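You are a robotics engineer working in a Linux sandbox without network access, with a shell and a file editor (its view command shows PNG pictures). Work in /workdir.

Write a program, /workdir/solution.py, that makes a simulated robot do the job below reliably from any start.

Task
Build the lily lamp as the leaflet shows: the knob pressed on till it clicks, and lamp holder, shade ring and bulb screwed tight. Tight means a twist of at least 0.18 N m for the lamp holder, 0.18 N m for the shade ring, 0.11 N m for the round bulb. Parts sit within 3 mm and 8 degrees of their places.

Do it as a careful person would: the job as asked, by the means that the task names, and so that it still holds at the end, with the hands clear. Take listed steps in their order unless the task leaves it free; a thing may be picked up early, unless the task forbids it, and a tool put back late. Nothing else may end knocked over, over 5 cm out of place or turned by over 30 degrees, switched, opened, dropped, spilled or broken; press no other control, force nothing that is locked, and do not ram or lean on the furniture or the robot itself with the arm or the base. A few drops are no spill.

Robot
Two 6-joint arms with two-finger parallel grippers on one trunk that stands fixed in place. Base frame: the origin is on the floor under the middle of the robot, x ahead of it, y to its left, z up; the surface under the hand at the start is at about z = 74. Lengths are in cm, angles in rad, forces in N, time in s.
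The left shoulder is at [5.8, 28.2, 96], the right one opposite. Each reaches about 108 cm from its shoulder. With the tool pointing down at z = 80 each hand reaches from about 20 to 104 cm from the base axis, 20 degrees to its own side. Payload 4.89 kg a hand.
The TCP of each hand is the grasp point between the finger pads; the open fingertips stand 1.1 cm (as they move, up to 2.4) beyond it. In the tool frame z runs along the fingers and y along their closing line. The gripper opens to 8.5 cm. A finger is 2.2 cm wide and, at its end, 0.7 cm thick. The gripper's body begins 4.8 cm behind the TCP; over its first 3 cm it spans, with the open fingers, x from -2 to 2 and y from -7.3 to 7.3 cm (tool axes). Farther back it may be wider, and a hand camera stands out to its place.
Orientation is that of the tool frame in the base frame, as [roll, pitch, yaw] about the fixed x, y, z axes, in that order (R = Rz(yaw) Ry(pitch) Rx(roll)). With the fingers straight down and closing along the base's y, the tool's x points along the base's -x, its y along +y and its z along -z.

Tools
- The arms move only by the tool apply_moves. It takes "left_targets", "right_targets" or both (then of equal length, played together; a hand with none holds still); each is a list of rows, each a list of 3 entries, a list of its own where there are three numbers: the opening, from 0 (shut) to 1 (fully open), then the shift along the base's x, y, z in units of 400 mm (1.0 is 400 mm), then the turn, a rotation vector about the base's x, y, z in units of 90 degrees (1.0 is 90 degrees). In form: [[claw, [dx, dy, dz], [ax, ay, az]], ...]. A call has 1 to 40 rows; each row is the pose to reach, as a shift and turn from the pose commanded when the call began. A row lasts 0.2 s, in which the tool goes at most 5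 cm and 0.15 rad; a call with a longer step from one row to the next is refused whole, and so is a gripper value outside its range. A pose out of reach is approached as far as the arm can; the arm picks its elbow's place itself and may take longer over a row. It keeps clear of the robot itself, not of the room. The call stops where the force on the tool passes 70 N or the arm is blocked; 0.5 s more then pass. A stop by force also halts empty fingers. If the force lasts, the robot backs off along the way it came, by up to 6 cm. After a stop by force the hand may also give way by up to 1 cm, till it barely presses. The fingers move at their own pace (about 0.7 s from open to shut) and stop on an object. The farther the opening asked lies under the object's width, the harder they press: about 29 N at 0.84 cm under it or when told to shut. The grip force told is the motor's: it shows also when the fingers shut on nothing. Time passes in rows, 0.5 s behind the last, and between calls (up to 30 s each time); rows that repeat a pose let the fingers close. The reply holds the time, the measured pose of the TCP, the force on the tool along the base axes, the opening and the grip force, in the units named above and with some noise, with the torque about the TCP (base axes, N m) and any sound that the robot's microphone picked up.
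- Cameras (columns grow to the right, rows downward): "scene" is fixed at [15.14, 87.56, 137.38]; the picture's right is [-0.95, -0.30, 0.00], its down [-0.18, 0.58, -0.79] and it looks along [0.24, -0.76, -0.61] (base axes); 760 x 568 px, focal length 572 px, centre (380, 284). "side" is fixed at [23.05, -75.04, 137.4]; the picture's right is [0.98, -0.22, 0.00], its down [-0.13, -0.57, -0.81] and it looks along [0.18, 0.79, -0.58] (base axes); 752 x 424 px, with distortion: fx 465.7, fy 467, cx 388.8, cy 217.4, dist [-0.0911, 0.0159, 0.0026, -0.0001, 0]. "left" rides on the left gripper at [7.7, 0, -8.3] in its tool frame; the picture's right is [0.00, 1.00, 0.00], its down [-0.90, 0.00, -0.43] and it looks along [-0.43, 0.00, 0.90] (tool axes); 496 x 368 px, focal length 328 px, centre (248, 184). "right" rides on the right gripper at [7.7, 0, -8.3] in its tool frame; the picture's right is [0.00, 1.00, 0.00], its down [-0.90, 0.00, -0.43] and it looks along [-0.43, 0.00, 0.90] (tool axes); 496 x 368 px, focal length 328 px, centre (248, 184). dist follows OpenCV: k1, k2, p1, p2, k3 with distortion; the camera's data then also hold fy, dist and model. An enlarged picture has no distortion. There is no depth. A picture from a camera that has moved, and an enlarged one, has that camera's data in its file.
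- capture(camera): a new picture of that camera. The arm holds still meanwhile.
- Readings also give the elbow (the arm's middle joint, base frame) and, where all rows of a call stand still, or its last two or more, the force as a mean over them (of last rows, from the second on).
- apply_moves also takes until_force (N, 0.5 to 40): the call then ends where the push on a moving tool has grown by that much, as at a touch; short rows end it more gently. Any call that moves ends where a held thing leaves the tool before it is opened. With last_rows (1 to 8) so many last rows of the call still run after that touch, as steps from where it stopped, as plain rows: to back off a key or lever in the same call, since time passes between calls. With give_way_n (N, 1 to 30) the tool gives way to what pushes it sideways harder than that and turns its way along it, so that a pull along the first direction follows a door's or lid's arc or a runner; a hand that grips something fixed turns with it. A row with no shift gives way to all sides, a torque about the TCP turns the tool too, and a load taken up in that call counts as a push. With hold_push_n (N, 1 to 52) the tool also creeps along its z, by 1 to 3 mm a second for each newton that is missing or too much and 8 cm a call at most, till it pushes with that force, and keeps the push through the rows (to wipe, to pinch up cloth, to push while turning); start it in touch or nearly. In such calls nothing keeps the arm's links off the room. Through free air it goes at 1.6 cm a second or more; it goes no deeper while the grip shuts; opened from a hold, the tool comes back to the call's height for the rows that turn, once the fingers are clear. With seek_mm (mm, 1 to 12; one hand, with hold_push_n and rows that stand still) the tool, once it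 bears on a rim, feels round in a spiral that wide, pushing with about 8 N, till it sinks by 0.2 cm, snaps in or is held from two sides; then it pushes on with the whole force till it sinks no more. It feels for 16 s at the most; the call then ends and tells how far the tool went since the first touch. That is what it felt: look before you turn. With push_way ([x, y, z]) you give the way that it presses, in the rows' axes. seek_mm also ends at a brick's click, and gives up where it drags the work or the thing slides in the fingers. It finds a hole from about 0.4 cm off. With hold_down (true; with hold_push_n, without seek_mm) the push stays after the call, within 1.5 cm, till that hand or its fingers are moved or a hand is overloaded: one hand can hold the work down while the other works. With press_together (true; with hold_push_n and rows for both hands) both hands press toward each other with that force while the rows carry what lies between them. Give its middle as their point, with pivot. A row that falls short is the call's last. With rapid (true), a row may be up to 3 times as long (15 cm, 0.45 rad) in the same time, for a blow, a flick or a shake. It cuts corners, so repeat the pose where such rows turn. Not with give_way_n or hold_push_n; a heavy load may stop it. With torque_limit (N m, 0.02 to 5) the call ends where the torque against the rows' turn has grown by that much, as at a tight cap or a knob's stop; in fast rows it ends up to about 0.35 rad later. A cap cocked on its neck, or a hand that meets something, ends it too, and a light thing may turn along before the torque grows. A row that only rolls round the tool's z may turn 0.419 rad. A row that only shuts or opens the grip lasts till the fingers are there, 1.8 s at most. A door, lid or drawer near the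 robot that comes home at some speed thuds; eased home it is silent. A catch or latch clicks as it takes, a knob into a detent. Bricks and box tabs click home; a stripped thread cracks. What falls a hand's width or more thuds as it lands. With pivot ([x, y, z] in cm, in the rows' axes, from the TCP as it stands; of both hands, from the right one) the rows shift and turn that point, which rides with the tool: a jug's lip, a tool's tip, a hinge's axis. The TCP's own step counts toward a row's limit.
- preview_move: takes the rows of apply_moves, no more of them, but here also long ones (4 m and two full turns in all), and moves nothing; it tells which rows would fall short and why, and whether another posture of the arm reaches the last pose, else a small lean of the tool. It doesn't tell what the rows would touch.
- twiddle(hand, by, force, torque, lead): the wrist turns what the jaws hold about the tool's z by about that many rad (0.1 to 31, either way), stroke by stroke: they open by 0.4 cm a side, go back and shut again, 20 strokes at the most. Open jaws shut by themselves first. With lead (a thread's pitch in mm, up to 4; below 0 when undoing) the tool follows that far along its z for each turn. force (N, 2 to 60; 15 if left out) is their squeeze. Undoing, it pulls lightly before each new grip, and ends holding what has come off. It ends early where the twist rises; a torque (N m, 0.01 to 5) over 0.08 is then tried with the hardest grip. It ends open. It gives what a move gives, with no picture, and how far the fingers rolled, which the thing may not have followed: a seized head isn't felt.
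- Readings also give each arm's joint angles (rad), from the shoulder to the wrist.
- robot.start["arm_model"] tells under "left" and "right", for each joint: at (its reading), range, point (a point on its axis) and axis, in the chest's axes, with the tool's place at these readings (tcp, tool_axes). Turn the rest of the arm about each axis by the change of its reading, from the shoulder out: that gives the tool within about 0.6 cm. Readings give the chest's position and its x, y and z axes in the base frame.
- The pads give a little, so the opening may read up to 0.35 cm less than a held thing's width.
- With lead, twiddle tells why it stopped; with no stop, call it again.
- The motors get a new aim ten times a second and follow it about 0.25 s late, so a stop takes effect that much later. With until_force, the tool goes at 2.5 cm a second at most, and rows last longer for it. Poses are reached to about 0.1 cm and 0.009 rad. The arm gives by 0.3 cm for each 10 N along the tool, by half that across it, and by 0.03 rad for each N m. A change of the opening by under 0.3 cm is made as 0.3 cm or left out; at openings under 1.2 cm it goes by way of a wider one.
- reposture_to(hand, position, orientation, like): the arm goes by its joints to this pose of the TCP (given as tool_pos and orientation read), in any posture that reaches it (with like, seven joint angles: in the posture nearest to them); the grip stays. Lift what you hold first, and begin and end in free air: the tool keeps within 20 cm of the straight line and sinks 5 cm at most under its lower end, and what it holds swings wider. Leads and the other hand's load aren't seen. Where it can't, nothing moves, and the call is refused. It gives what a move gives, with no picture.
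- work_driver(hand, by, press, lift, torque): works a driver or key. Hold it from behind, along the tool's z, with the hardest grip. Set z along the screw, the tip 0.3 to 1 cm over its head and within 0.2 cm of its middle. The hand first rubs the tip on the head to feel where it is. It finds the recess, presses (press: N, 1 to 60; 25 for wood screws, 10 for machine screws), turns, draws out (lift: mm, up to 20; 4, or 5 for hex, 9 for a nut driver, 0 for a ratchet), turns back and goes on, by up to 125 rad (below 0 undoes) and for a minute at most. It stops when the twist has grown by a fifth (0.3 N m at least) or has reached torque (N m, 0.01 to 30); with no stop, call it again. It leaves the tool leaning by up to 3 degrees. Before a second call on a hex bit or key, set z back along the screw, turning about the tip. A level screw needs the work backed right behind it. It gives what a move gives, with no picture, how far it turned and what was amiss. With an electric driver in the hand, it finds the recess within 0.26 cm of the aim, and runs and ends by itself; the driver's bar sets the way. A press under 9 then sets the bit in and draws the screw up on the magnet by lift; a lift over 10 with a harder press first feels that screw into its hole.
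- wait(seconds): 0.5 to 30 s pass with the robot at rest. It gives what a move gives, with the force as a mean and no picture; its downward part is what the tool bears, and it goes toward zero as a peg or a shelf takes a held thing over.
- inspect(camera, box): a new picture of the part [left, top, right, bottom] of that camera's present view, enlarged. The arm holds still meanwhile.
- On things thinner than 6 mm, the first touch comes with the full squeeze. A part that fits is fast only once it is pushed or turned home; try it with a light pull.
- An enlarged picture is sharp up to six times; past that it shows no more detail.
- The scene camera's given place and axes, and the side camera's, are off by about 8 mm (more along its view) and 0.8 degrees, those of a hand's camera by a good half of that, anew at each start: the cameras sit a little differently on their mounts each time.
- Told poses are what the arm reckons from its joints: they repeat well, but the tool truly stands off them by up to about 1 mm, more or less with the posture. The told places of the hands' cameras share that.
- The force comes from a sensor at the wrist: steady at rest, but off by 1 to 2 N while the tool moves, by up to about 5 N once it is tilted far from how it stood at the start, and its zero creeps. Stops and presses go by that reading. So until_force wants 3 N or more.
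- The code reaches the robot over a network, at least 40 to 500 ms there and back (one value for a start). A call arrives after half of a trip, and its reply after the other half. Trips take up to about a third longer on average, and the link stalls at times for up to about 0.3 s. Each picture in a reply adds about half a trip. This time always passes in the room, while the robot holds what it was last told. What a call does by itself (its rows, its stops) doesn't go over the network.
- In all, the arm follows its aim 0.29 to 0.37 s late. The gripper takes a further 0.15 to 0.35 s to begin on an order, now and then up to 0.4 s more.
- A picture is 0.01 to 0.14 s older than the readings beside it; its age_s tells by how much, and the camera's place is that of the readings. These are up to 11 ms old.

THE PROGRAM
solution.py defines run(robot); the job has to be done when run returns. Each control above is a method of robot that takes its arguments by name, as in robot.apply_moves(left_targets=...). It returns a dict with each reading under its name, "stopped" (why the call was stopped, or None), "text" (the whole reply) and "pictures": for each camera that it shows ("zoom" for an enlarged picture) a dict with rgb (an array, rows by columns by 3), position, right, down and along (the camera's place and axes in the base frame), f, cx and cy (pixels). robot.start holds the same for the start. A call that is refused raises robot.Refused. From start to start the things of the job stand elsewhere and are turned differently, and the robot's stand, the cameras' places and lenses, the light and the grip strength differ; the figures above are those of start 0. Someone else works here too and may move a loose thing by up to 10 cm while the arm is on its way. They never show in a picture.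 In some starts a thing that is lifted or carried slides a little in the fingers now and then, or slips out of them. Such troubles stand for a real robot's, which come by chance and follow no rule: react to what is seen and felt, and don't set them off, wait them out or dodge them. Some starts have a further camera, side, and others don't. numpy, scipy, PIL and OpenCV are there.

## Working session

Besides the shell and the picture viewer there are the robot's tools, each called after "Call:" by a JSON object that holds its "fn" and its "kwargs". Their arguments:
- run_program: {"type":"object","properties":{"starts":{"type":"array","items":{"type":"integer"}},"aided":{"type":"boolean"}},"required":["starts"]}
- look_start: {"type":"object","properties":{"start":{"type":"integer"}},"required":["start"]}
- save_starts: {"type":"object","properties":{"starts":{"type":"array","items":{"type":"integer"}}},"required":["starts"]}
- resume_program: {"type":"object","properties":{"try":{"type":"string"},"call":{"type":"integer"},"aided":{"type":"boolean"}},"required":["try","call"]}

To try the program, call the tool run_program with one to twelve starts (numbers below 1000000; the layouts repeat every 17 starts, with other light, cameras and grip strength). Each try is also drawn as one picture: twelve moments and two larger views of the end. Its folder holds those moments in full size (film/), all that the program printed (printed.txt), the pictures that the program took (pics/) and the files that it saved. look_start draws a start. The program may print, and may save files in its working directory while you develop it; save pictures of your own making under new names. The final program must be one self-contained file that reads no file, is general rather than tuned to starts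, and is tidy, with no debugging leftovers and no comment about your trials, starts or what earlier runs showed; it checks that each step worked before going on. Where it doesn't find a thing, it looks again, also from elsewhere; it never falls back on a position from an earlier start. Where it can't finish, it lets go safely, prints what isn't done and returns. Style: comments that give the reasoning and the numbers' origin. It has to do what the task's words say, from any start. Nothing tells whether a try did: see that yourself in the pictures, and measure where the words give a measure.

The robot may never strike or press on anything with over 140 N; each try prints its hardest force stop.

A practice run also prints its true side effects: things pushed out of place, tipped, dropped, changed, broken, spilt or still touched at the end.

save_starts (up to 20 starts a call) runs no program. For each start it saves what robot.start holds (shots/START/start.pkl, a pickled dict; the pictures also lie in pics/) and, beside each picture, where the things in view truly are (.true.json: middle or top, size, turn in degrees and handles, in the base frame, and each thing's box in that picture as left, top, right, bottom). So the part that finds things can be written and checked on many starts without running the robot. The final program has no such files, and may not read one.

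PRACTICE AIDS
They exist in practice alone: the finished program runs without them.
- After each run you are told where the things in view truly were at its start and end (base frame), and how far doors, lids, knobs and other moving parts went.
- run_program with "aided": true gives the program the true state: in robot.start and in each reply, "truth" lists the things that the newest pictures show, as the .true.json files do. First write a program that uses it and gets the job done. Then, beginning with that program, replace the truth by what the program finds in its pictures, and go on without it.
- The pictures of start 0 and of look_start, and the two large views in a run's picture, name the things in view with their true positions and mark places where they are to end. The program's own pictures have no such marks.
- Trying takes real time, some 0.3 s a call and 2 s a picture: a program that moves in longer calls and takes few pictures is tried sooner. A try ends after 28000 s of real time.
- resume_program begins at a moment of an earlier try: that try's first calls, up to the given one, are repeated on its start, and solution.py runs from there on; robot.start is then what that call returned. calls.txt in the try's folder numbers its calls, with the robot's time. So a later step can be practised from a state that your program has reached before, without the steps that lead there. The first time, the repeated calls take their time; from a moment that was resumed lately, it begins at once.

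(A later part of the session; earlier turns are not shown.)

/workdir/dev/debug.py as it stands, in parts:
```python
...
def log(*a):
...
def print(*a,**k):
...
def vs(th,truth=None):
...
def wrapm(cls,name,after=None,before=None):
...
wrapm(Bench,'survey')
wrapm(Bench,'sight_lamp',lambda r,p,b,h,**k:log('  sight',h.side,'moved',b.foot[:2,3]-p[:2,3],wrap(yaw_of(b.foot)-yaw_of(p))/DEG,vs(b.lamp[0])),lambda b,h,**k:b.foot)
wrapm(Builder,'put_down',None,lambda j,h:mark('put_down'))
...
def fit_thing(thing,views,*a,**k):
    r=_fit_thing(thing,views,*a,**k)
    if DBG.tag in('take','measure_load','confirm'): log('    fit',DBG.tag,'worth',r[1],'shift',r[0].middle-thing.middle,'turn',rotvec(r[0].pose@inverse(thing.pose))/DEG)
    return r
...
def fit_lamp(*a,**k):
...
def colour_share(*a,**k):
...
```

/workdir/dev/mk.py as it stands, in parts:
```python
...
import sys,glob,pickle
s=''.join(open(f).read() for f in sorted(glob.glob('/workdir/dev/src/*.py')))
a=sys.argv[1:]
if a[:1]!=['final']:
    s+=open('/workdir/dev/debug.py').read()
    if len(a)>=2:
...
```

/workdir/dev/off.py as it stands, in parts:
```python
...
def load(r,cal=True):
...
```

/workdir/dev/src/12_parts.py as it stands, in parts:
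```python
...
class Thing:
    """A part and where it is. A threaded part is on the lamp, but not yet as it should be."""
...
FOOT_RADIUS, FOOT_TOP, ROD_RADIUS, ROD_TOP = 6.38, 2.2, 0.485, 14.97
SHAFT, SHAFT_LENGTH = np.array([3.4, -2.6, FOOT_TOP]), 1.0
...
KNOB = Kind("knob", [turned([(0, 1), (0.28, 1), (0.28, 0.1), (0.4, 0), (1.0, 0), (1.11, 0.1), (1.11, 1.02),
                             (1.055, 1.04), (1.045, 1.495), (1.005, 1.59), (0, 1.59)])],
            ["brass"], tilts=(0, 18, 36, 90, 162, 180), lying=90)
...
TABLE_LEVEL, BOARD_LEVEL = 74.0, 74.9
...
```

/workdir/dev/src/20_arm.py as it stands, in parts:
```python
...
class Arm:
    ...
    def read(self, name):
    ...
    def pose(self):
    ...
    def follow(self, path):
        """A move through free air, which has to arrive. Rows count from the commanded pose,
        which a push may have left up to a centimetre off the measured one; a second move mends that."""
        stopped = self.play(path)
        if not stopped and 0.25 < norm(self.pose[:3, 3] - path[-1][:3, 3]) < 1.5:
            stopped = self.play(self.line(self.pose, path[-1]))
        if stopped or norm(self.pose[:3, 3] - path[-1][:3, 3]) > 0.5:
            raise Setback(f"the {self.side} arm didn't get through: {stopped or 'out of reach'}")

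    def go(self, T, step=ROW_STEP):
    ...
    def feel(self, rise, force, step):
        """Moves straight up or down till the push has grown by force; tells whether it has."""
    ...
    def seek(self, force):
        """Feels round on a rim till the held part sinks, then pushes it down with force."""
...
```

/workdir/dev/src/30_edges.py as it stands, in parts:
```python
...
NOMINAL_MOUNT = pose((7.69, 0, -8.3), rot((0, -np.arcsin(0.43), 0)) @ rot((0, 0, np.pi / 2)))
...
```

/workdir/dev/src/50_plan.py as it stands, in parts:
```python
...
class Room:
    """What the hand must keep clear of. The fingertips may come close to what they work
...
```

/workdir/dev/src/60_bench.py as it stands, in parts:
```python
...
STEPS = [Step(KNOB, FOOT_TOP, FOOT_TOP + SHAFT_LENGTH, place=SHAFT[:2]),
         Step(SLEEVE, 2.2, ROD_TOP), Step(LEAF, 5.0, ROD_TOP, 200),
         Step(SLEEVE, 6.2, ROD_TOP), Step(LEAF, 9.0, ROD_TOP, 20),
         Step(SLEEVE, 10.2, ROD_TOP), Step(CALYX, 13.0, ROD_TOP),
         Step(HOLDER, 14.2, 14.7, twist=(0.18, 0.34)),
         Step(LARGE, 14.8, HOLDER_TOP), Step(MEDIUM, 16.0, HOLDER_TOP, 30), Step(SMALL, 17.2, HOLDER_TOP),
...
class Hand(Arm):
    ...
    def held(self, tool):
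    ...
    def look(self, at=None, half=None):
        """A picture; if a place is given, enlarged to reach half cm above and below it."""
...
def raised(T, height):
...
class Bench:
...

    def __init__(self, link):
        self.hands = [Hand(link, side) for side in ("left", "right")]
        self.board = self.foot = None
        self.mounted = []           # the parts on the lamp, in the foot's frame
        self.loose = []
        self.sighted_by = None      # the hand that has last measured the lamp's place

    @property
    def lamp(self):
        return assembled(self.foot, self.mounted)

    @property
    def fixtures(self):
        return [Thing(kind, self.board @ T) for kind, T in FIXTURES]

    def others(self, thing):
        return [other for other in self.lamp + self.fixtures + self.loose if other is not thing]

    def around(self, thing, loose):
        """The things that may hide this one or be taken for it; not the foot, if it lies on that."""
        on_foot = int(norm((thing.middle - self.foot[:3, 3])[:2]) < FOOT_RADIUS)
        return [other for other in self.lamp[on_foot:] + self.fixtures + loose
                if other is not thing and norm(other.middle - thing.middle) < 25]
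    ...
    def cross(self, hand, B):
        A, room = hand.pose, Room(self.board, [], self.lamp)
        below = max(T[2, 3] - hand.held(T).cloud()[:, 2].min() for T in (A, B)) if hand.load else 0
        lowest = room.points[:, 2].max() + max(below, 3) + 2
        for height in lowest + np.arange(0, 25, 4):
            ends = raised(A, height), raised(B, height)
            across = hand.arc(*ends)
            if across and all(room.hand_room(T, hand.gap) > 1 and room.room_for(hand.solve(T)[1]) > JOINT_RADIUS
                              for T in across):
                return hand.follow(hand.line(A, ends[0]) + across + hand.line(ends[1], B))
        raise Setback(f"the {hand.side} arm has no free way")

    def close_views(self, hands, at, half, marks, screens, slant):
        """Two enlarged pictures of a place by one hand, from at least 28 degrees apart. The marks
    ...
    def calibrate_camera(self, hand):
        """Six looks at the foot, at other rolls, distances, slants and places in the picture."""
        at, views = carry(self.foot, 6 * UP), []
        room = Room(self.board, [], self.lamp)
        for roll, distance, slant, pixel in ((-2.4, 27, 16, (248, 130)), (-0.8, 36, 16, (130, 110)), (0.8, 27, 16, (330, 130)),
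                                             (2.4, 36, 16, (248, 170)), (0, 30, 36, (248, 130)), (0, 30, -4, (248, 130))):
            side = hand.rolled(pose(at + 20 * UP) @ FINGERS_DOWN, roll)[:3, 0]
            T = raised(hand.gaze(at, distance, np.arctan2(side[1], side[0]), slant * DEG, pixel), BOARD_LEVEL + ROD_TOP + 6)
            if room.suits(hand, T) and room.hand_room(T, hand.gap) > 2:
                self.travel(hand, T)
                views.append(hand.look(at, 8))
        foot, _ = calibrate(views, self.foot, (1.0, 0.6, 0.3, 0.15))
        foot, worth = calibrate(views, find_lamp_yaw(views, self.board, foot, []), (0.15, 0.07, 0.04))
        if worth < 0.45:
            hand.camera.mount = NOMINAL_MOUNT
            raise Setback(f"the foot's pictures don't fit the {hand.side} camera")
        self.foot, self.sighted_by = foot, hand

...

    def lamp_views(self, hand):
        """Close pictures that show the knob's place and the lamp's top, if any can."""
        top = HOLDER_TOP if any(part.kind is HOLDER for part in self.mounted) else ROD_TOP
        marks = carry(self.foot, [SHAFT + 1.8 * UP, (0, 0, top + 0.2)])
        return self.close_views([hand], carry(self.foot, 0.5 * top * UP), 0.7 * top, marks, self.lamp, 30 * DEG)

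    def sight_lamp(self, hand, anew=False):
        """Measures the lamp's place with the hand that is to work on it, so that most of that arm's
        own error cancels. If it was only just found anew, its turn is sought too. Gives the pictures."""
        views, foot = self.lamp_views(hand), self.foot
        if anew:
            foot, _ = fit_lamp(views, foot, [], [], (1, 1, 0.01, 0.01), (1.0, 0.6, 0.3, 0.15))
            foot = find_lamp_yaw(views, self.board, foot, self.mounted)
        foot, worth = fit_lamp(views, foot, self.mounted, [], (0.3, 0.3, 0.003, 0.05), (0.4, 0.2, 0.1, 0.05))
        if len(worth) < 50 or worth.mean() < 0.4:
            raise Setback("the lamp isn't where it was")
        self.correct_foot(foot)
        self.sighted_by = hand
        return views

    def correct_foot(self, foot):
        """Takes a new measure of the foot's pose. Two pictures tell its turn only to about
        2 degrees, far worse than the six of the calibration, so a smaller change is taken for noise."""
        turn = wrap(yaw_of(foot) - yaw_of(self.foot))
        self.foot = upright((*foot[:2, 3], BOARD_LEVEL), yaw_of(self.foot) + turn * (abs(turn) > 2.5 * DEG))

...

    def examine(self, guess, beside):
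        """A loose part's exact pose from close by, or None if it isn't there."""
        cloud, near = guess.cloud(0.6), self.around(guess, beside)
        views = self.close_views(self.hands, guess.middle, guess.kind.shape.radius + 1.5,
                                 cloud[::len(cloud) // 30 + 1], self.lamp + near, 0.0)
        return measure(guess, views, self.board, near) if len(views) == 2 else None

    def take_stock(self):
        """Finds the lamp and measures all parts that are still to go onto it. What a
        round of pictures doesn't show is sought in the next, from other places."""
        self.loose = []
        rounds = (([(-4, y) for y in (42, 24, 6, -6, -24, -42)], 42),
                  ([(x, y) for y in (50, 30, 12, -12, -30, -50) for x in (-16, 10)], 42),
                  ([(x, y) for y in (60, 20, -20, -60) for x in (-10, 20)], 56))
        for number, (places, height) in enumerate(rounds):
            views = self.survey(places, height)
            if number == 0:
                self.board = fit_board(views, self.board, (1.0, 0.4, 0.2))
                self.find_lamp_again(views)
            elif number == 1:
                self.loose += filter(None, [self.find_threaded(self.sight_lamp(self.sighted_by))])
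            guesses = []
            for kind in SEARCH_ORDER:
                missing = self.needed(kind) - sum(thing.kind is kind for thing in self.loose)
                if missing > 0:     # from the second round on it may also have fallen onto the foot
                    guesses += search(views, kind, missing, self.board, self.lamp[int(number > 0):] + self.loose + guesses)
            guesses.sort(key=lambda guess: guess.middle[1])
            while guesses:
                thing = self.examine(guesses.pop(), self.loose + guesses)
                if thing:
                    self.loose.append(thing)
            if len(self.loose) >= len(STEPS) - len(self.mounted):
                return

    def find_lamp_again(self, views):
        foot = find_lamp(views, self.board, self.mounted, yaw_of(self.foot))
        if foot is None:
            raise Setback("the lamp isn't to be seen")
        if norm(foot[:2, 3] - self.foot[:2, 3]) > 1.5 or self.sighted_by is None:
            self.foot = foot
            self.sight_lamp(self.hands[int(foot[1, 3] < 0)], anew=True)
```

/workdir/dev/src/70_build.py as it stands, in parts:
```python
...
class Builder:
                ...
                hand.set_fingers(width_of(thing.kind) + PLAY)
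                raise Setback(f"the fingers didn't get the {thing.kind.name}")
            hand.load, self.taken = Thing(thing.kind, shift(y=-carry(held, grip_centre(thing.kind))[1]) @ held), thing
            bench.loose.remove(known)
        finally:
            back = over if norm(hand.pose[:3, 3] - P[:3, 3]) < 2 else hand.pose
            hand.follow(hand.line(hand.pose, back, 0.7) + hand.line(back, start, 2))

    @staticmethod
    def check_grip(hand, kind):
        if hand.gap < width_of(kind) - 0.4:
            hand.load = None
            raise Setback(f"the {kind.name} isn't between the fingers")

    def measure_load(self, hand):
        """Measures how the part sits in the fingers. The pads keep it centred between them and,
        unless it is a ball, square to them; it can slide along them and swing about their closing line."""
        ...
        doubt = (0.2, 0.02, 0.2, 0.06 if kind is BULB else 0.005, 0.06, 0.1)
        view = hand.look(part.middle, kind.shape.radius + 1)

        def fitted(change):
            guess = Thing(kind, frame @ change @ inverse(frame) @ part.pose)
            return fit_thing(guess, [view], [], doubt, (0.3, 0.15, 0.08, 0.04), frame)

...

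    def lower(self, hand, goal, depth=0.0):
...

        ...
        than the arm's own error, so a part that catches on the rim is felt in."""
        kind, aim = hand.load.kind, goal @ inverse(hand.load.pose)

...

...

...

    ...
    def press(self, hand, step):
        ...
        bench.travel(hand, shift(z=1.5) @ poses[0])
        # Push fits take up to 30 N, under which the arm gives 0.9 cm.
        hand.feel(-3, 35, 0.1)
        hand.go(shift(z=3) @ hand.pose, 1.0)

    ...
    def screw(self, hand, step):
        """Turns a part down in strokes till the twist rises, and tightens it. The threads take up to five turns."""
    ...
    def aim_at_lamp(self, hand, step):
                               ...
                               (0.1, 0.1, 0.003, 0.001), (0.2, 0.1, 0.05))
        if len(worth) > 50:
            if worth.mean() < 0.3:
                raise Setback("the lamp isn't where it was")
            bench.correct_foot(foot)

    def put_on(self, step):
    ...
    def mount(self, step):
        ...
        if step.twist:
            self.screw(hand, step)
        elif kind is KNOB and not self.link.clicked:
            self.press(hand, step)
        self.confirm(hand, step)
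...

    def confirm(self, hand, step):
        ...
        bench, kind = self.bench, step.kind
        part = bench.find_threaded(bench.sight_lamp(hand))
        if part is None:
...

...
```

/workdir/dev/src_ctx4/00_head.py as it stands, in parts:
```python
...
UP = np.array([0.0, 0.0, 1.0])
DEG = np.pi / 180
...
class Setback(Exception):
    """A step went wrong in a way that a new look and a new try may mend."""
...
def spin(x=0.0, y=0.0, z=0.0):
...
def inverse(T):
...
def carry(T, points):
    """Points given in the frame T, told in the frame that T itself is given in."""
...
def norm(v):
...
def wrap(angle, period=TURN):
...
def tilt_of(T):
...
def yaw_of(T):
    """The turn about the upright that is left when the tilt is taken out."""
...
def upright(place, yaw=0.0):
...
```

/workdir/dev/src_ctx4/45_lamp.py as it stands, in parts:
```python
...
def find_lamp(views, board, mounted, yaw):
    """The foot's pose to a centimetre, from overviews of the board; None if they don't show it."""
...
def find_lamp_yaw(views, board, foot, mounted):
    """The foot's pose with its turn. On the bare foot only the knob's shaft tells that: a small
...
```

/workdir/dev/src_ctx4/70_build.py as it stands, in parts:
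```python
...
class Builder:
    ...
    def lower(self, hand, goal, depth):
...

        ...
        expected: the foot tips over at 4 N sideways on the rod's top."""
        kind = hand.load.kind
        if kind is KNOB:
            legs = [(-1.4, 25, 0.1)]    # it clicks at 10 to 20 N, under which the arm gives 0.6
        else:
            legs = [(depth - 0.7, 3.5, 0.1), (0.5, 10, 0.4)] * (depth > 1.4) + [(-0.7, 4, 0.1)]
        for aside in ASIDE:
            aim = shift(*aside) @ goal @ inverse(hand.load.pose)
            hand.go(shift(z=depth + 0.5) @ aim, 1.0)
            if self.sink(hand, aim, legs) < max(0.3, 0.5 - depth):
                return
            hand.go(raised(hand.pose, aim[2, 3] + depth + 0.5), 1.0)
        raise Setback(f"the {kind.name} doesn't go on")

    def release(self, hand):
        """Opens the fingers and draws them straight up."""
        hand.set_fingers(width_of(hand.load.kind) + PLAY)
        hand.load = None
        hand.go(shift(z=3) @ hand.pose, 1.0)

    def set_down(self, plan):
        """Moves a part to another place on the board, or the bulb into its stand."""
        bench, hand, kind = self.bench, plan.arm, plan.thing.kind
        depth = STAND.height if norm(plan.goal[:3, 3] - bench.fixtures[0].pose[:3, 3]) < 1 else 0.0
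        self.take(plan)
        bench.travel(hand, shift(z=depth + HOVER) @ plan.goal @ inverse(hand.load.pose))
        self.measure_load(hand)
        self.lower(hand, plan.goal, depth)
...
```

```bash
cd /workdir && python - <<'EOF'
def sub(p,a,b):
    p='/workdir/dev/'+p; s=open(p).read(); assert a in s,(p,a); open(p,'w').write(s.replace(a,b))
def between(p,a,b,new):
    p='/workdir/dev/'+p; s=open(p).read(); i=s.index(a); j=s.index(b,i) if b else len(s); open(p,'w').write(s[:i]+new+s[j:])
B='src/60_bench.py'; U='src/70_build.py'
sub('src/20_arm.py','path[-1][:3, 3]) < 1.5:','path[-1][:3, 3]) < 2.5:')
sub('src/20_arm.py','may have left up to a centimetre off','may have left a centimetre or two off')
sub(B,'''        self.sighted_by = None      # the hand that has last measured the lamp's place
''','''        self.sighted_by = None      # the hand that has last measured the lamp's place
        self.astray = False         # whether the lamp wasn't where it was expected
''')
sub(B,'''    def others(self, thing):
        return [other for other in self.lamp + self.fixtures + self.loose if other is not thing]
''','''    @property
    def coming(self):
        """The next step's part in its place, as a list. It is kept clear of, as it may already be there."""
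        return [Thing(step.kind, self.foot @ step.seat) for step in STEPS[len(self.mounted):][:1]]

    def others(self, thing):
        return [other for other in self.lamp + self.coming + self.fixtures + self.loose if other is not thing]
''')
sub(B,"A, room = hand.pose, Room(self.board, [], self.lamp)","A, room = hand.pose, Room(self.board, [], self.lamp + self.coming)")
sub(B,'''            hand.camera.mount = NOMINAL_MOUNT
            raise''','''            hand.camera.mount, self.foot = NOMINAL_MOUNT, None
            raise''')
between(B,'    def lamp_views','    def correct_foot','''    def lamp_views(self, hand):
        """Close pictures that show the knob's place and the lamp's top, if any can."""
        things = self.lamp + self.coming
        top = max(ROD_TOP, *(thing.pose[2, 3] - BOARD_LEVEL + thing.kind.height for thing in things))
        marks = carry(self.foot, [SHAFT + 1.8 * UP, (0, 0, top + 0.2)])
        return self.close_views([hand], carry(self.foot, 0.5 * top * UP), 0.7 * top, marks, things, 30 * DEG)

    def sight_lamp(self, hand, screens=()):
        """Measures the lamp's place with the hand that is to work on it, so that most
        of that arm's own error cancels. Gives the pictures."""
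        views, foot = self.lamp_views(hand), self.foot
        if self.astray:
            foot, _ = fit_lamp(views, foot, [], [], (1, 1, 0.01, 0.01), (1.0, 0.6, 0.3, 0.15))
            foot = find_lamp_yaw(views, self.board, foot, self.mounted)
        foot, worth = fit_lamp(views, foot, self.mounted, [thing.model for thing in screens],
                               (0.3, 0.3, 0.003, 0.05), (0.4, 0.2, 0.1, 0.05))
        self.correct_foot(foot, len(worth) > 50 and worth.mean() > 0.4)
        self.sighted_by = hand
        return views

''')
between(B,'    def correct_foot','    def examine','''    def correct_foot(self, foot, fits):
        """Takes a new measure of the foot's pose. Two pictures tell its turn only to about
        2 degrees, far worse than the six of the calibration, so a smaller change is taken for noise."""
        self.astray = not fits
        if self.astray:
            raise Setback("the lamp isn't where it was")
        turn = wrap(yaw_of(foot) - yaw_of(self.foot))
        self.foot = upright((*foot[:2, 3], BOARD_LEVEL), yaw_of(self.foot) + turn * (abs(turn) > 2.5 * DEG))

    def find_threaded(self, views):
        """The next step's part if close pictures of the lamp show it there, at whatever turn; else None."""
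        part, screens, best = self.coming[0], [thing.model for thing in self.lamp], (0.0, None)
        for turn in np.arange(0, part.kind.period + 1e-6, 12 * DEG):
            seen, worth = fit_thing(Thing(part.kind, part.pose @ spin(z=turn)), views, screens,
                                    (0.1, 0.1, 0.3, 0.03, 0.03, 0.1), (0.5, 0.3, 0.15, 0.08, 0.05))
            if tilt_of(seen.pose) < 6 * DEG and norm((seen.pose - part.pose)[:2, 3]) < 0.4:
                best = max(best, (worth + colour_share(seen, views, self.board, screens), seen), key=lambda entry: entry[0])
            if best[0] > 1.3:
                break
        return Thing(part.kind, best[1].pose, threaded=True) if best[0] > 1.0 else None

''')
sub(B,'''                self.find_lamp_again(views)
            elif number == 1:
                self.loose += filter(None, [self.find_threaded(self.sight_lamp(self.sighted_by))])
''','''                self.loose += filter(None, [self.find_threaded(self.find_lamp_again(views))])
''')
between(B,'    def find_lamp_again',None,'''    def find_lamp_again(self, views):
        """Finds the lamp in pictures from above, measures its place, and gives the close pictures of it."""
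        foot = find_lamp(views, self.board, self.mounted, yaw_of(self.foot))
        if foot is None:
            raise Setback("the lamp isn't to be seen")
        hand = self.hands[int(foot[1, 3] < 0)]
        if self.astray or norm(foot[:2, 3] - self.foot[:2, 3]) > 1.5:
            self.foot, self.astray = foot, bool(self.mounted)
            if not self.mounted:    # only the calibration tells the turn as finely as the knob needs it
                self.calibrate_camera(hand)
        return self.sight_lamp(hand, self.coming)
''')
sub(U,'''        if len(worth) > 50:
            if worth.mean() < 0.3:
                raise Setback("the lamp isn't where it was")
            bench.correct_foot(foot)
''','''        if len(worth) > 50:
            bench.correct_foot(foot, worth.mean() > 0.3)
''')
sub(U,"part = bench.find_threaded(bench.sight_lamp(hand))","part = bench.find_threaded(bench.lamp_views(hand))")
sub(U,'''            self.screw(hand, step)
''','''            self.screw(hand, step)
            bench.sighted_by = None     # the foot may have gone along a little
''')
sub(U,"hand.feel(-3, 35, 0.1)","hand.feel(-4.5, 35, 0.1)")
sub(U,"under which the arm gives 0.9 cm.","under which the arm gives 1 to 2 cm.")
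sub(U,"return fit_thing(guess, [view], [], doubt,","return fit_thing(guess, [view], screens, doubt,")
sub(U,'''        view = hand.look(part.middle, kind.shape.radius + 1)
''','''        view, screens = hand.look(part.middle, kind.shape.radius + 1), [thing.model for thing in self.bench.lamp]
''')
between(U,'        kind, aim = hand.load.kind, goal @ inverse(hand.load.pose)','    @staticmethod\n    def release','''        kind = hand.load.kind

        def height():
            return hand.held(hand.pose).pose[2, 3] - goal[2, 3]

        def sink(to, force, step):
            touched = height() > to and hand.feel(to - height(), force, step)
            self.check_grip(hand, kind)
            return touched

        hand.go(raised(goal @ inverse(hand.load.pose), hand.pose[2, 3]))
        if depth and (sink(depth + 0.5, 3.5, 0.4) or sink(depth - 0.7, 3.5, 0.1)):
            if kind is KNOB:    # it is tight from the shaft's top on, and clicks at 10 to 20 N
                sink(-2.2, 25, 0.1)
                if self.link.clicked:
                    return True
            else:
                hand.seek(4)
            self.measure_load(hand)     # a part that swings in the fingers feels as if it sank
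            if height() > depth - 0.45 or tilt_of(hand.held(hand.pose).pose) > 8 * DEG:
                return False
        sink(0.5, 10 if depth else 3.5, 0.4)
        sink(-0.7, 4, 0.1)
        return True

''')
sub('debug.py',"wrapm(Bench,'sight_lamp',lambda r,p,b,h,**k:","wrapm(Bench,'sight_lamp',lambda r,p,b,h,*a:")
sub('debug.py',"lambda b,h,**k:b.foot)","lambda b,h,*a:b.foot)\nwrapm(Bench,'lamp_views')\nwrapm(Bench,'find_threaded',lambda r,*a:log('  threaded',r and vs(r)))")
sub('debug.py',"('take','measure_load','confirm')","('take','measure_load','find_threaded')")
EOF
cat > dev/summ.py <<'EOF'
# python dev/summ.py 021 : one block per run
import sys,glob,re,pickle,numpy as np
for run in sorted(glob.glob(f'/workdir/runs/{sys.argv[1]}_*'),key=lambda r:int(r.split('start')[-1])):
    try: L=open(run+'/log.txt').read().split('\n')
    except OSError: print(run,open(run+'/printed.txt').read()); continue
    n=int(run.split('start')[-1]); print('#',run.split('/')[-1],'layout',n%17,L[-2][:14],'seeks',sum(' seek ' in l for l in L),'aside',sum('move_aside' in l for l in L),'press',sum('== press' in l for l in L),
      'ramps',[ '%.2f/%d'%(np.mean([float(x) for x in m.split()[-3:]]),len(m.split())) for m in re.findall(r'ramp \[([^\]]*)\]','\n'.join(L)) if m.strip()])
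    for l in L:
        if 'PRINT' in l and 'is built' not in l or 'Error' in l or 'Traceback' in l or ('heard' in l and 'snap' not in l) or ('stopped' in l and 'sank' not in l): print('   ',l[:170])
    d=pickle.load(open(run+'/dbg.pkl','rb')); seen={}
    for s in d['shots']:
        for t in s['truth']: seen[t['name']]=t
    if 'lamp foot' in seen:
        f=seen['lamp foot']['yaw']; w=lambda n,p,o:round((seen[n]['yaw']-f-o+p/2)%p-p/2) if n in seen else None
        print('    foot',f,'calyx',w('green star calyx',72,0),'whorls',w('large petal whorl',60,0),w('medium petal whorl',60,30),w('small petal whorl',60,0),'z',[seen[n]['centre'][2] for n in('dimmer knob','lamp holder','shade ring','round bulb') if n in seen])
EOF
python dev/mk.py
```

```text
(no output)
```

Call:
{"fn": "run_program", "kwargs": {"starts": [30,31,32,33,34,35,39,40], "aided": true}}

```text
start 30: the program ran to its end; ended at 1126 s after 466 calls; force stops 0; side effects: none; picture: runs/021_start30/film.png
truly, at the start (base frame, cm): lamp foot middle [44.0, 5.0, 82.4], turned -90.0 degrees; stem sleeve middle [25.4, 9.9, 76.3], turned 24.0 degrees; stem leaf middle [29.0, 43.9, 76.2], turned 126.0 degrees; stem sleeve middle [42.4, 22.4, 76.3], turned -153.0 degrees; stem leaf middle [25.3, 25.2, 75.8], turned -3.0 degrees; stem sleeve middle [30.2, 34.6, 76.3], turned -101.0 degrees; green star calyx middle [51.5, 18.0, 75.5], turned -90.0 degrees; large petal whorl middle [46.0, 36.5, 76.8], turned -90.0 degrees; medium petal whorl middle [48.0, -13.5, 77.1], turned -90.0 degrees; small petal whorl middle [44.5, -32.7, 77.3], turned -2.0 degrees; lamp holder middle [31.3, -10.2, 77.3], turned 93.0 degrees; shade ring middle [24.2, -26.7, 75.5], turned 27.0 degrees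; round bulb middle [26.9, -3.8, 76.5], turned -17.0 degrees; dimmer knob middle [37.6, -6.0, 75.7], turned 176.0 degrees; lily lamp leaflet middle [69.8, 3.2, 87.3], turned -89.0 degrees; red plug middle [62.6, -45.9, 74.7], turned -90.0 degrees
truly, at the end (base frame, cm): lamp foot middle [44.0, 5.0, 82.4], turned -91.0 degrees; stem sleeve middle [44.0, 5.0, 78.5], turned 22.0 degrees; stem leaf middle [45.2, 1.1, 85.2], turned -72.0 degrees; stem sleeve middle [44.0, 5.0, 82.5], turned -158.0 degrees; stem leaf middle [42.7, 8.8, 81.2], turned 109.0 degrees; stem sleeve middle [44.0, 5.0, 86.5], turned -136.0 degrees; green star calyx middle [44.0, 4.5, 88.5], turned -93.0 degrees; large petal whorl middle [44.0, 5.0, 91.6], turned -151.0 degrees; medium petal whorl middle [44.0, 4.9, 93.1], turned -60.0 degrees; small petal whorl middle [44.0, 4.9, 94.5], turned 30.0 degrees; lamp holder middle [44.0, 5.0, 91.5], turned -2.0 degrees; shade ring middle [24.2, -26.7, 75.5], turned 27.0 degrees; round bulb middle [26.8, -4.3, 76.5], turned -60.0 degrees; dimmer knob middle [41.3, 1.6, 77.9], turned 174.0 degrees; white lead middle [51.7, -64.5, 74.3]; red lead middle [51.7, -49.5, 74.3]
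Step 12: the left arm didn't get through: out of reach.
Step 12: the lamp isn't to be seen.
Step 12: the lamp isn't to be seen.
Step 12: the lamp isn't to be seen.
Step 12: the lamp isn't to be seen.
Not done: shade ring, bulb.

start 31: the program ran to its end; ended at 1433 s after 565 calls; force stops 0; side effects: none; picture: runs/021_start31/film.png
truly, at the start (base frame, cm): lamp foot middle [49.0, 10.0, 82.4], turned -90.0 degrees; stem sleeve middle [26.0, 7.0, 75.1], turned 96.0 degrees; stem leaf middle [32.5, 46.4, 76.2], turned -90.0 degrees; stem sleeve middle [28.7, -4.2, 76.3], turned 7.0 degrees; stem leaf middle [31.8, 33.0, 76.2], turned 135.0 degrees; stem sleeve middle [38.5, 46.6, 76.3], turned -106.0 degrees; green star calyx middle [56.5, 23.0, 75.5], turned -90.0 degrees; large petal whorl middle [51.0, 41.5, 76.8], turned -90.0 degrees; medium petal whorl middle [53.0, -8.5, 77.1], turned -90.0 degrees; small petal whorl middle [35.7, -26.0, 77.3], turned -171.0 degrees; lamp holder middle [28.8, 18.2, 77.3], turned 104.0 degrees; shade ring middle [27.5, -12.6, 75.2], turned 159.0 degrees; round bulb middle [51.8, -27.1, 76.5], turned -147.0 degrees; dimmer knob middle [37.4, 5.9, 75.7], turned 89.0 degrees; lamp work board middle [46.0, 10.0, 75.2], turned -90.0 degrees; red plug middle [67.6, -40.9, 74.7], turned -90.0 degrees
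truly, at the end (base frame, cm): lamp foot middle [49.1, 10.1, 82.4], turned -90.0 degrees; stem sleeve middle [49.1, 10.1, 86.5], turned 160.0 degrees; stem leaf middle [50.3, 6.2, 85.2], turned -72.0 degrees; stem sleeve middle [49.1, 10.1, 78.5], turned 10.0 degrees; stem leaf middle [47.8, 13.9, 81.2], turned 109.0 degrees; stem sleeve middle [49.1, 10.1, 82.5], turned -138.0 degrees; green star calyx middle [49.1, 9.6, 88.5], turned -93.0 degrees; large petal whorl middle [49.0, 10.0, 91.5], turned -153.0 degrees; medium petal whorl middle [49.1, 10.0, 93.1], turned -64.0 degrees; small petal whorl middle [49.2, 10.1, 94.5], turned -155.0 degrees; lamp holder middle [49.1, 10.1, 91.5], turned 130.0 degrees; shade ring middle [49.1, 10.1, 93.9], turned -98.0 degrees; round bulb middle [49.1, 10.1, 95.7], turned 90.0 degrees; dimmer knob middle [46.5, 6.7, 77.9], turned 88.0 degrees; white lead middle [56.7, -59.5, 74.3]; red lead middle [56.7, -44.5, 74.3]
The lamp is built.

start 32: the program ran to its end; ended at 1316 s after 512 calls; force stops 0; side effects: none; picture: runs/021_start32/film.png
truly, at the start (base frame, cm): lamp foot middle [44.0, 10.0, 82.4], turned -90.0 degrees; stem sleeve middle [33.6, 19.8, 76.3], turned -162.0 degrees; stem leaf middle [27.2, 49.8, 76.2], turned 45.0 degrees; stem sleeve middle [24.0, 7.3, 76.3], turned 154.0 degrees; stem leaf middle [28.2, 33.2, 76.2], turned 127.0 degrees; stem sleeve middle [30.7, 8.3, 76.3], turned 11.0 degrees; green star calyx middle [51.5, 23.0, 75.5], turned -90.0 degrees; large petal whorl middle [46.0, 41.5, 76.8], turned -90.0 degrees; medium petal whorl middle [48.0, -8.5, 77.1], turned -90.0 degrees; small petal whorl middle [44.1, -26.9, 77.3], turned -172.0 degrees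; lamp holder middle [25.9, 13.2, 77.3], turned 171.0 degrees; shade ring middle [22.6, -17.6, 75.2], turned 76.0 degrees; round bulb middle [28.9, -23.9, 76.5], turned -120.0 degrees; dimmer knob middle [35.7, -5.1, 75.7], turned -14.0 degrees; lily lamp leaflet middle [72.2, 8.0, 87.3], turned -99.0 degrees; red plug middle [62.6, -40.9, 74.7], turned -90.0 degrees
truly, at the end (base frame, cm): lamp foot middle [44.0, 10.1, 82.4], turned -91.0 degrees; stem sleeve middle [44.0, 10.0, 82.5], turned 178.0 degrees; stem leaf middle [45.3, 6.2, 85.2], turned -72.0 degrees; stem sleeve middle [44.0, 10.0, 86.5], turned 153.0 degrees; stem leaf middle [42.7, 13.8, 81.2], turned 109.0 degrees; stem sleeve middle [44.0, 10.0, 78.5], turned 25.0 degrees; green star calyx middle [44.0, 9.5, 88.5], turned -93.0 degrees; large petal whorl middle [44.0, 10.1, 91.6], turned -150.0 degrees; medium petal whorl middle [48.0, -8.5, 77.1], turned -90.0 degrees; small petal whorl middle [44.1, -26.9, 77.3], turned -172.0 degrees; lamp holder middle [44.0, 10.1, 91.5], turned -68.0 degrees; shade ring middle [22.5, -17.6, 75.2], turned 76.0 degrees; round bulb middle [29.4, -24.2, 76.5], turned -76.0 degrees; dimmer knob middle [41.4, 6.7, 77.9], turned -14.0 degrees; white lead middle [51.7, -59.5, 74.3]; red lead middle [51.7, -44.5, 74.3]
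Step 2: the fingers didn't get the sleeve.
Step 10: the right arm didn't get through: out of reach.
Step 10: the lamp isn't to be seen.
Step 10: the lamp isn't to be seen.
Step 10: the lamp isn't to be seen.
Step 10: the lamp isn't to be seen.
Not done: medium whorl, small whorl, shade ring, bulb.

start 33: the program ran to its end; ended at 1342 s after 548 calls; force stops 0; side effects: none; picture: runs/021_start33/film.png
truly, at the start (base frame, cm): lamp foot middle [48.8, 4.9, 82.4], turned -90.0 degrees; stem sleeve middle [46.9, 23.3, 76.3], turned 63.0 degrees; stem leaf middle [30.5, 37.5, 76.2], turned -70.0 degrees; stem sleeve middle [40.4, 16.2, 76.3], turned 17.0 degrees; stem leaf middle [29.2, 26.1, 76.2], turned -166.0 degrees; stem sleeve middle [39.4, -4.7, 76.3], turned 29.0 degrees; green star calyx middle [56.2, 17.9, 75.5], turned -90.0 degrees; large petal whorl middle [50.6, 36.4, 76.8], turned -90.0 degrees; medium petal whorl middle [52.8, -13.6, 77.1], turned -90.0 degrees; small petal whorl middle [50.0, -34.2, 77.3], turned -81.0 degrees; lamp holder middle [33.8, -3.3, 77.3], turned 169.0 degrees; shade ring middle [31.5, -28.8, 75.5], turned 43.0 degrees; round bulb middle [27.5, 10.4, 76.1], turned -158.0 degrees; dimmer knob middle [36.7, 3.8, 75.7], turned 144.0 degrees; red plug middle [67.6, -45.9, 74.7], turned -90.0 degrees; lily lamp leaflet middle [75.6, -0.2, 87.3], turned -93.0 degrees
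truly, at the end (base frame, cm): lamp foot middle [48.8, 4.8, 82.4], turned -90.0 degrees; stem sleeve middle [48.8, 4.9, 86.5], turned 47.0 degrees; stem leaf middle [50.0, 1.0, 85.2], turned -72.0 degrees; stem sleeve middle [48.7, 4.8, 78.5], turned 1.0 degrees; stem leaf middle [47.5, 8.7, 81.2], turned 108.0 degrees; stem sleeve middle [48.8, 4.9, 82.5], turned 27.0 degrees; green star calyx middle [48.8, 4.3, 88.5], turned -92.0 degrees; large petal whorl middle [48.8, 4.9, 91.5], turned -153.0 degrees; medium petal whorl middle [48.8, 4.8, 93.1], turned -62.0 degrees; small petal whorl middle [48.7, 4.9, 94.5], turned -33.0 degrees; lamp holder middle [48.8, 4.8, 91.5], turned -78.0 degrees; shade ring middle [48.8, 4.8, 93.9], turned -77.0 degrees; round bulb middle [48.8, 4.8, 95.7], turned 9.0 degrees; dimmer knob middle [46.1, 1.5, 77.9], turned 142.0 degrees; white lead middle [56.7, -64.5, 74.3]; red lead middle [56.7, -49.5, 74.3]
The lamp is built.

start 34: the program ran to its end; ended at 1688 s after 599 calls; force stops 0; side effects: none; picture: runs/021_start34/film.png
truly, at the start (base frame, cm): lamp foot middle [49.0, 10.0, 82.4], turned -90.0 degrees; stem sleeve middle [39.7, -8.2, 76.3], turned 4.0 degrees; stem leaf middle [29.8, 48.4, 75.8], turned 34.0 degrees; stem sleeve middle [25.6, 24.0, 75.1], turned -88.0 degrees; stem leaf middle [26.6, 34.1, 75.3], turned 100.0 degrees; stem sleeve middle [39.1, 46.0, 76.3], turned 179.0 degrees; green star calyx middle [56.5, 23.0, 75.5], turned -90.0 degrees; large petal whorl middle [51.0, 41.5, 76.8], turned -90.0 degrees; medium petal whorl middle [53.0, -8.5, 77.1], turned -90.0 degrees; small petal whorl middle [39.0, -30.3, 77.3], turned -69.0 degrees; lamp holder middle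 [45.7, 24.8, 77.3], turned -119.0 degrees; shade ring middle [28.8, 7.5, 75.5], turned 46.0 degrees; round bulb middle [29.5, -15.6, 76.5], turned -137.0 degrees; dimmer knob middle [38.6, 20.7, 75.7], turned 51.0 degrees; lamp work board middle [46.0, 10.0, 75.2], turned -90.0 degrees; red plug middle [67.6, -40.9, 74.7], turned -90.0 degrees
truly, at the end (base frame, cm): lamp foot middle [49.0, 10.0, 82.4], turned -90.0 degrees; stem sleeve middle [49.1, 10.0, 78.5], turned 17.0 degrees; stem leaf middle [47.7, 13.8, 81.2], turned 109.0 degrees; stem sleeve middle [49.0, 10.0, 86.5], turned -92.0 degrees; stem leaf middle [50.3, 6.1, 85.2], turned -72.0 degrees; stem sleeve middle [49.0, 10.0, 82.5], turned 147.0 degrees; green star calyx middle [49.0, 9.5, 88.5], turned -93.0 degrees; large petal whorl middle [49.0, 9.9, 91.5], turned -153.0 degrees; medium petal whorl middle [49.0, 9.9, 93.1], turned -64.0 degrees; small petal whorl middle [49.0, 10.0, 94.5], turned -35.0 degrees; lamp holder middle [49.0, 10.0, 91.5], turned 6.0 degrees; shade ring middle [49.0, 10.0, 93.9], turned 103.0 degrees; round bulb middle [33.4, -14.7, 78.2], turned -110.0 degrees; dimmer knob middle [46.4, 6.6, 77.9], turned 37.0 degrees; white lead middle [56.7, -59.5, 74.3]; red lead middle [56.7, -44.5, 74.3]
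Step 7: the fingers didn't get the calyx.
Step 13: the bulb doesn't go into its stand.
Step 13: the lamp isn't to be seen.
Step 13: the lamp isn't to be seen.
Step 13: the lamp isn't to be seen.
Step 13: the lamp isn't to be seen.
Not done: bulb.

start 35: the program ran to its end; ended at 1210 s after 535 calls; force stops 0; side effects: lamp bulb is still touched; picture: runs/021_start35/film.png
truly, at the start (base frame, cm): lamp foot middle [74.0, 5.0, 82.4], turned -90.0 degrees; stem sleeve middle [63.8, 31.9, 76.3], turned 55.0 degrees; stem leaf middle [58.1, 49.7, 74.8], turned 6.0 degrees; stem sleeve middle [50.6, 33.7, 75.1], turned 87.0 degrees; stem leaf middle [57.2, 25.4, 76.2], turned 167.0 degrees; stem sleeve middle [54.5, 14.5, 76.3], turned 77.0 degrees; green star calyx middle [81.5, 18.0, 75.5], turned -90.0 degrees; large petal whorl middle [76.0, 36.5, 76.8], turned -90.0 degrees; medium petal whorl middle [77.1, -12.2, 77.1], turned 87.0 degrees; small petal whorl middle [60.1, -33.2, 77.3], turned -77.0 degrees; lamp holder middle [62.6, 9.8, 77.3], turned -178.0 degrees; shade ring middle [59.9, 16.9, 75.5], turned 167.0 degrees; round bulb middle [63.5, -24.6, 76.5], turned 10.0 degrees; dimmer knob middle [56.3, 6.1, 75.7], turned 14.0 degrees; lamp work board middle [71.0, 5.0, 75.2], turned -90.0 degrees
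truly, at the end (base frame, cm): lamp foot middle [74.0, 5.0, 82.4], turned -91.0 degrees; stem sleeve middle [74.0, 5.0, 82.5], turned 19.0 degrees; stem leaf middle [75.3, 1.1, 85.2], turned -72.0 degrees; stem sleeve middle [74.0, 5.0, 86.5], turned 27.0 degrees; stem leaf middle [72.8, 8.8, 81.2], turned 108.0 degrees; stem sleeve middle [74.0, 5.0, 78.5], turned 28.0 degrees; green star calyx middle [74.0, 4.6, 88.5], turned -93.0 degrees; large petal whorl middle [74.0, 5.0, 91.5], turned -92.0 degrees; medium petal whorl middle [74.0, 5.0, 93.1], turned 118.0 degrees; small petal whorl middle [74.0, 5.0, 94.5], turned -33.0 degrees; lamp holder middle [74.0, 5.0, 91.5], turned -57.0 degrees; shade ring middle [74.0, 5.0, 93.9], turned -155.0 degrees; round bulb middle [69.3, -24.3, 85.3], turned 11.0 degrees; dimmer knob middle [71.4, 1.6, 77.9], turned 13.0 degrees; red lead middle [81.7, -49.5, 74.3]; lamp work board middle [71.0, 5.0, 75.2], turned -90.0 degrees
Step 2: the fingers didn't get the sleeve.
Step 13: the right arm has no free way.
Step 13: the right arm has no free way.
Step 13: the right arm has no free way.
Step 13: the right arm has no free way.
Step 13: the right arm has no free way.
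While clearing the hands: the right arm has no free way.
Not done: bulb.

start 39: the program ran to its end; ended at 1551 s after 619 calls; force stops 0; side effects: none; picture: runs/021_start39/film.png
truly, at the start (base frame, cm): lamp foot middle [43.8, 0.3, 82.4], turned -90.0 degrees; stem sleeve middle [34.1, -0.8, 76.3], turned 170.0 degrees; stem leaf middle [22.0, 45.0, 74.8], turned 93.0 degrees; stem sleeve middle [25.9, -1.5, 76.3], turned -85.0 degrees; stem leaf middle [25.4, 18.5, 76.2], turned 58.0 degrees; stem sleeve middle [34.2, 42.5, 76.3], turned -168.0 degrees; green star calyx middle [51.4, 13.3, 75.5], turned -90.0 degrees; large petal whorl middle [45.9, 31.8, 76.8], turned -90.0 degrees; medium petal whorl middle [47.8, -18.2, 77.1], turned -90.0 degrees; small petal whorl middle [47.7, -36.6, 77.3], turned -161.0 degrees; lamp holder middle [24.1, -11.4, 77.3], turned -41.0 degrees; shade ring middle [32.3, 9.1, 75.5], turned 80.0 degrees; round bulb middle [25.6, 8.0, 76.5], turned 50.0 degrees; dimmer knob middle [28.0, -30.1, 75.7], turned 130.0 degrees; lily lamp leaflet middle [71.9, 2.7, 87.3], turned -95.0 degrees; red plug middle [62.6, -50.9, 74.7], turned -90.0 degrees
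truly, at the end (base frame, cm): lamp foot middle [43.7, 0.4, 82.4], turned -91.0 degrees; stem sleeve middle [43.7, 0.3, 86.5], turned 133.0 degrees; stem leaf middle [45.0, -3.5, 85.2], turned -71.0 degrees; stem sleeve middle [43.7, 0.4, 82.5], turned -84.0 degrees; stem leaf middle [42.4, 4.2, 81.2], turned 109.0 degrees; stem sleeve middle [43.7, 0.3, 78.5], turned 130.0 degrees; green star calyx middle [43.7, -0.2, 88.5], turned -92.0 degrees; large petal whorl middle [43.7, 0.3, 91.5], turned -152.0 degrees; medium petal whorl middle [43.7, 0.3, 93.1], turned -63.0 degrees; small petal whorl middle [43.8, 0.3, 94.5], turned -93.0 degrees; lamp holder middle [43.7, 0.4, 91.5], turned -137.0 degrees; shade ring middle [43.7, 0.4, 93.9], turned 31.0 degrees; round bulb middle [43.7, 0.4, 95.7], turned -39.0 degrees; dimmer knob middle [41.0, -3.0, 77.9], turned -126.0 degrees; red lead middle [51.7, -54.5, 74.3]; white lead middle [51.7, -69.5, 74.3]
The lamp is built.

start 40: the program ran to its end; ended at 1415 s after 567 calls; force stops 0; side effects: none; picture: runs/021_start40/film.png
truly, at the start (base frame, cm): lamp foot middle [74.0, 5.0, 82.4], turned -90.0 degrees; stem sleeve middle [58.6, -6.8, 76.3], turned 51.0 degrees; stem leaf middle [58.2, 46.9, 76.3], turned 5.0 degrees; stem sleeve middle [61.7, 37.1, 76.3], turned 156.0 degrees; stem leaf middle [56.1, 25.5, 76.2], turned -162.0 degrees; stem sleeve middle [50.7, 8.9, 75.1], turned 84.0 degrees; green star calyx middle [81.5, 18.0, 75.5], turned -90.0 degrees; large petal whorl middle [76.0, 36.5, 76.8], turned -90.0 degrees; medium petal whorl middle [78.0, -13.5, 77.1], turned -90.0 degrees; small petal whorl middle [75.6, -34.1, 77.3], turned 83.0 degrees; lamp holder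 middle [65.5, -12.2, 77.3], turned 142.0 degrees; shade ring middle [58.8, 6.5, 75.5], turned -109.0 degrees; round bulb middle [57.9, -27.0, 76.5], turned -74.0 degrees; dimmer knob middle [52.1, -23.4, 74.8], turned -179.0 degrees; lamp work board middle [71.0, 5.0, 75.2], turned -90.0 degrees
truly, at the end (base frame, cm): lamp foot middle [74.0, 5.0, 82.4], turned -91.0 degrees; stem sleeve middle [74.0, 5.0, 78.5], turned 51.0 degrees; stem leaf middle [75.1, 1.1, 85.2], turned -74.0 degrees; stem sleeve middle [74.0, 5.0, 82.5], turned 124.0 degrees; stem leaf middle [72.8, 8.9, 81.2], turned 107.0 degrees; stem sleeve middle [74.0, 5.0, 86.5], turned 175.0 degrees; green star calyx middle [74.0, 4.5, 88.5], turned -95.0 degrees; large petal whorl middle [74.0, 5.0, 91.5], turned -96.0 degrees; medium petal whorl middle [74.0, 5.1, 93.1], turned -67.0 degrees; small petal whorl middle [74.0, 5.0, 94.5], turned 81.0 degrees; lamp holder middle [74.0, 5.0, 91.5], turned -12.0 degrees; shade ring middle [74.0, 5.0, 93.9], turned -149.0 degrees; round bulb middle [74.0, 5.0, 95.7], turned 124.0 degrees; dimmer knob middle [71.3, 1.7, 77.9], turned -179.0 degrees
The lamp is built.
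```

```bash
cd /workdir; python dev/summ.py 021
```

```text
# 021_start30 layout 13  466 1125.8 EN seeks 1 aside 1 press 1 ramps ['0.37/19']
     410  987.5 PRINT Step 12: the left arm didn't get through: out of reach.
     423 1016.1 PRINT Step 12: the lamp isn't to be seen.
     437 1050.5 PRINT Step 12: the lamp isn't to be seen.
     451 1085.0 PRINT Step 12: the lamp isn't to be seen.
     465 1119.3 PRINT Step 12: the lamp isn't to be seen.
     466 1125.8 PRINT Not done: shade ring, bulb.
    foot -91.0 calyx -2 whorls 0 1 1 z [77.9, 91.5, 75.5, 76.5]
# 021_start31 layout 14  565 1432.4 EN seeks 1 aside 2 press 1 ramps ['0.37/22', '0.25/10', '0.18/5']
    foot -90.0 calyx -3 whorls -3 -4 -5 z [77.9, 91.5, 93.9, 95.7]
# 021_start32 layout 15  512 1316.0 EN seeks 1 aside 0 press 1 ramps ['0.34/21']
     141  385.6 PRINT Step 2: the fingers didn't get the sleeve.
     455 1167.0 PRINT Step 10: the right arm didn't get through: out of reach.
     469 1202.5 PRINT Step 10: the lamp isn't to be seen.
     483 1237.9 PRINT Step 10: the lamp isn't to be seen.
     497 1273.8 PRINT Step 10: the lamp isn't to be seen.
     511 1309.5 PRINT Step 10: the lamp isn't to be seen.
     512 1316.0 PRINT Not done: medium whorl, small whorl, shade ring, bulb.
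    foot -91.0 calyx -2 whorls 1 -29 -21 z [77.9, 91.5, 75.2, 76.5]
# 021_start33 layout 16  548 1342.3 EN seeks 1 aside 1 press 1 ramps ['0.36/20', '0.24/7', '0.17/6']
    foot -90.0 calyx -2 whorls -3 -2 -3 z [77.9, 91.5, 93.9, 95.7]
# 021_start34 layout 0  599 1687.3 EN seeks 3 aside 1 press 1 ramps ['0.37/19', '0.28/11']
     245  726.1 PRINT Step 7: the fingers didn't get the calyx.
     532 1489.4 PRINT Step 13: the bulb doesn't go into its stand.
     556 1557.6 PRINT Step 13: the lamp isn't to be seen.
     570 1598.2 PRINT Step 13: the lamp isn't to be seen.
     584 1639.1 PRINT Step 13: the lamp isn't to be seen.
     598 1679.9 PRINT Step 13: the lamp isn't to be seen.
     599 1687.3 PRINT Not done: bulb.
    foot -90.0 calyx -3 whorls -3 -4 -5 z [77.9, 91.5, 93.9, 78.2]
# 021_start35 layout 1  535 1210.1 EN seeks 0 aside 1 press 0 ramps ['0.36/27', '0.25/8']
     123  299.5 PRINT Step 2: the fingers didn't get the sleeve.
     530 1204.8 PRINT Step 13: the right arm has no free way.
     531 1205.8 PRINT Step 13: the right arm has no free way.
     532 1206.9 PRINT Step 13: the right arm has no free way.
     533 1208.0 PRINT Step 13: the right arm has no free way.
     534 1209.0 PRINT Step 13: the right arm has no free way.
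     535 1210.1 PRINT While clearing the hands: the right arm has no free way.
     535 1210.1 PRINT Not done: bulb.
    foot -91.0 calyx -2 whorls -1 -1 -2 z [77.9, 91.5, 93.9, 76.5]
# 021_start39 layout 5  619 1551.3 EN seeks 1 aside 4 press 1 ramps ['0.34/17', '0.25/11', '0.18/5']
    foot -91.0 calyx -1 whorls -1 -2 -2 z [77.9, 91.5, 93.9, 95.7]
# 021_start40 layout 6  567 1415.2 EN seeks 0 aside 1 press 1 ramps ['0.39/29', '0.13/16', '0.33/3', '0.18/4']
    foot -91.0 calyx -4 whorls -5 -6 -8 z [77.9, 91.5, 93.9, 95.7]
```

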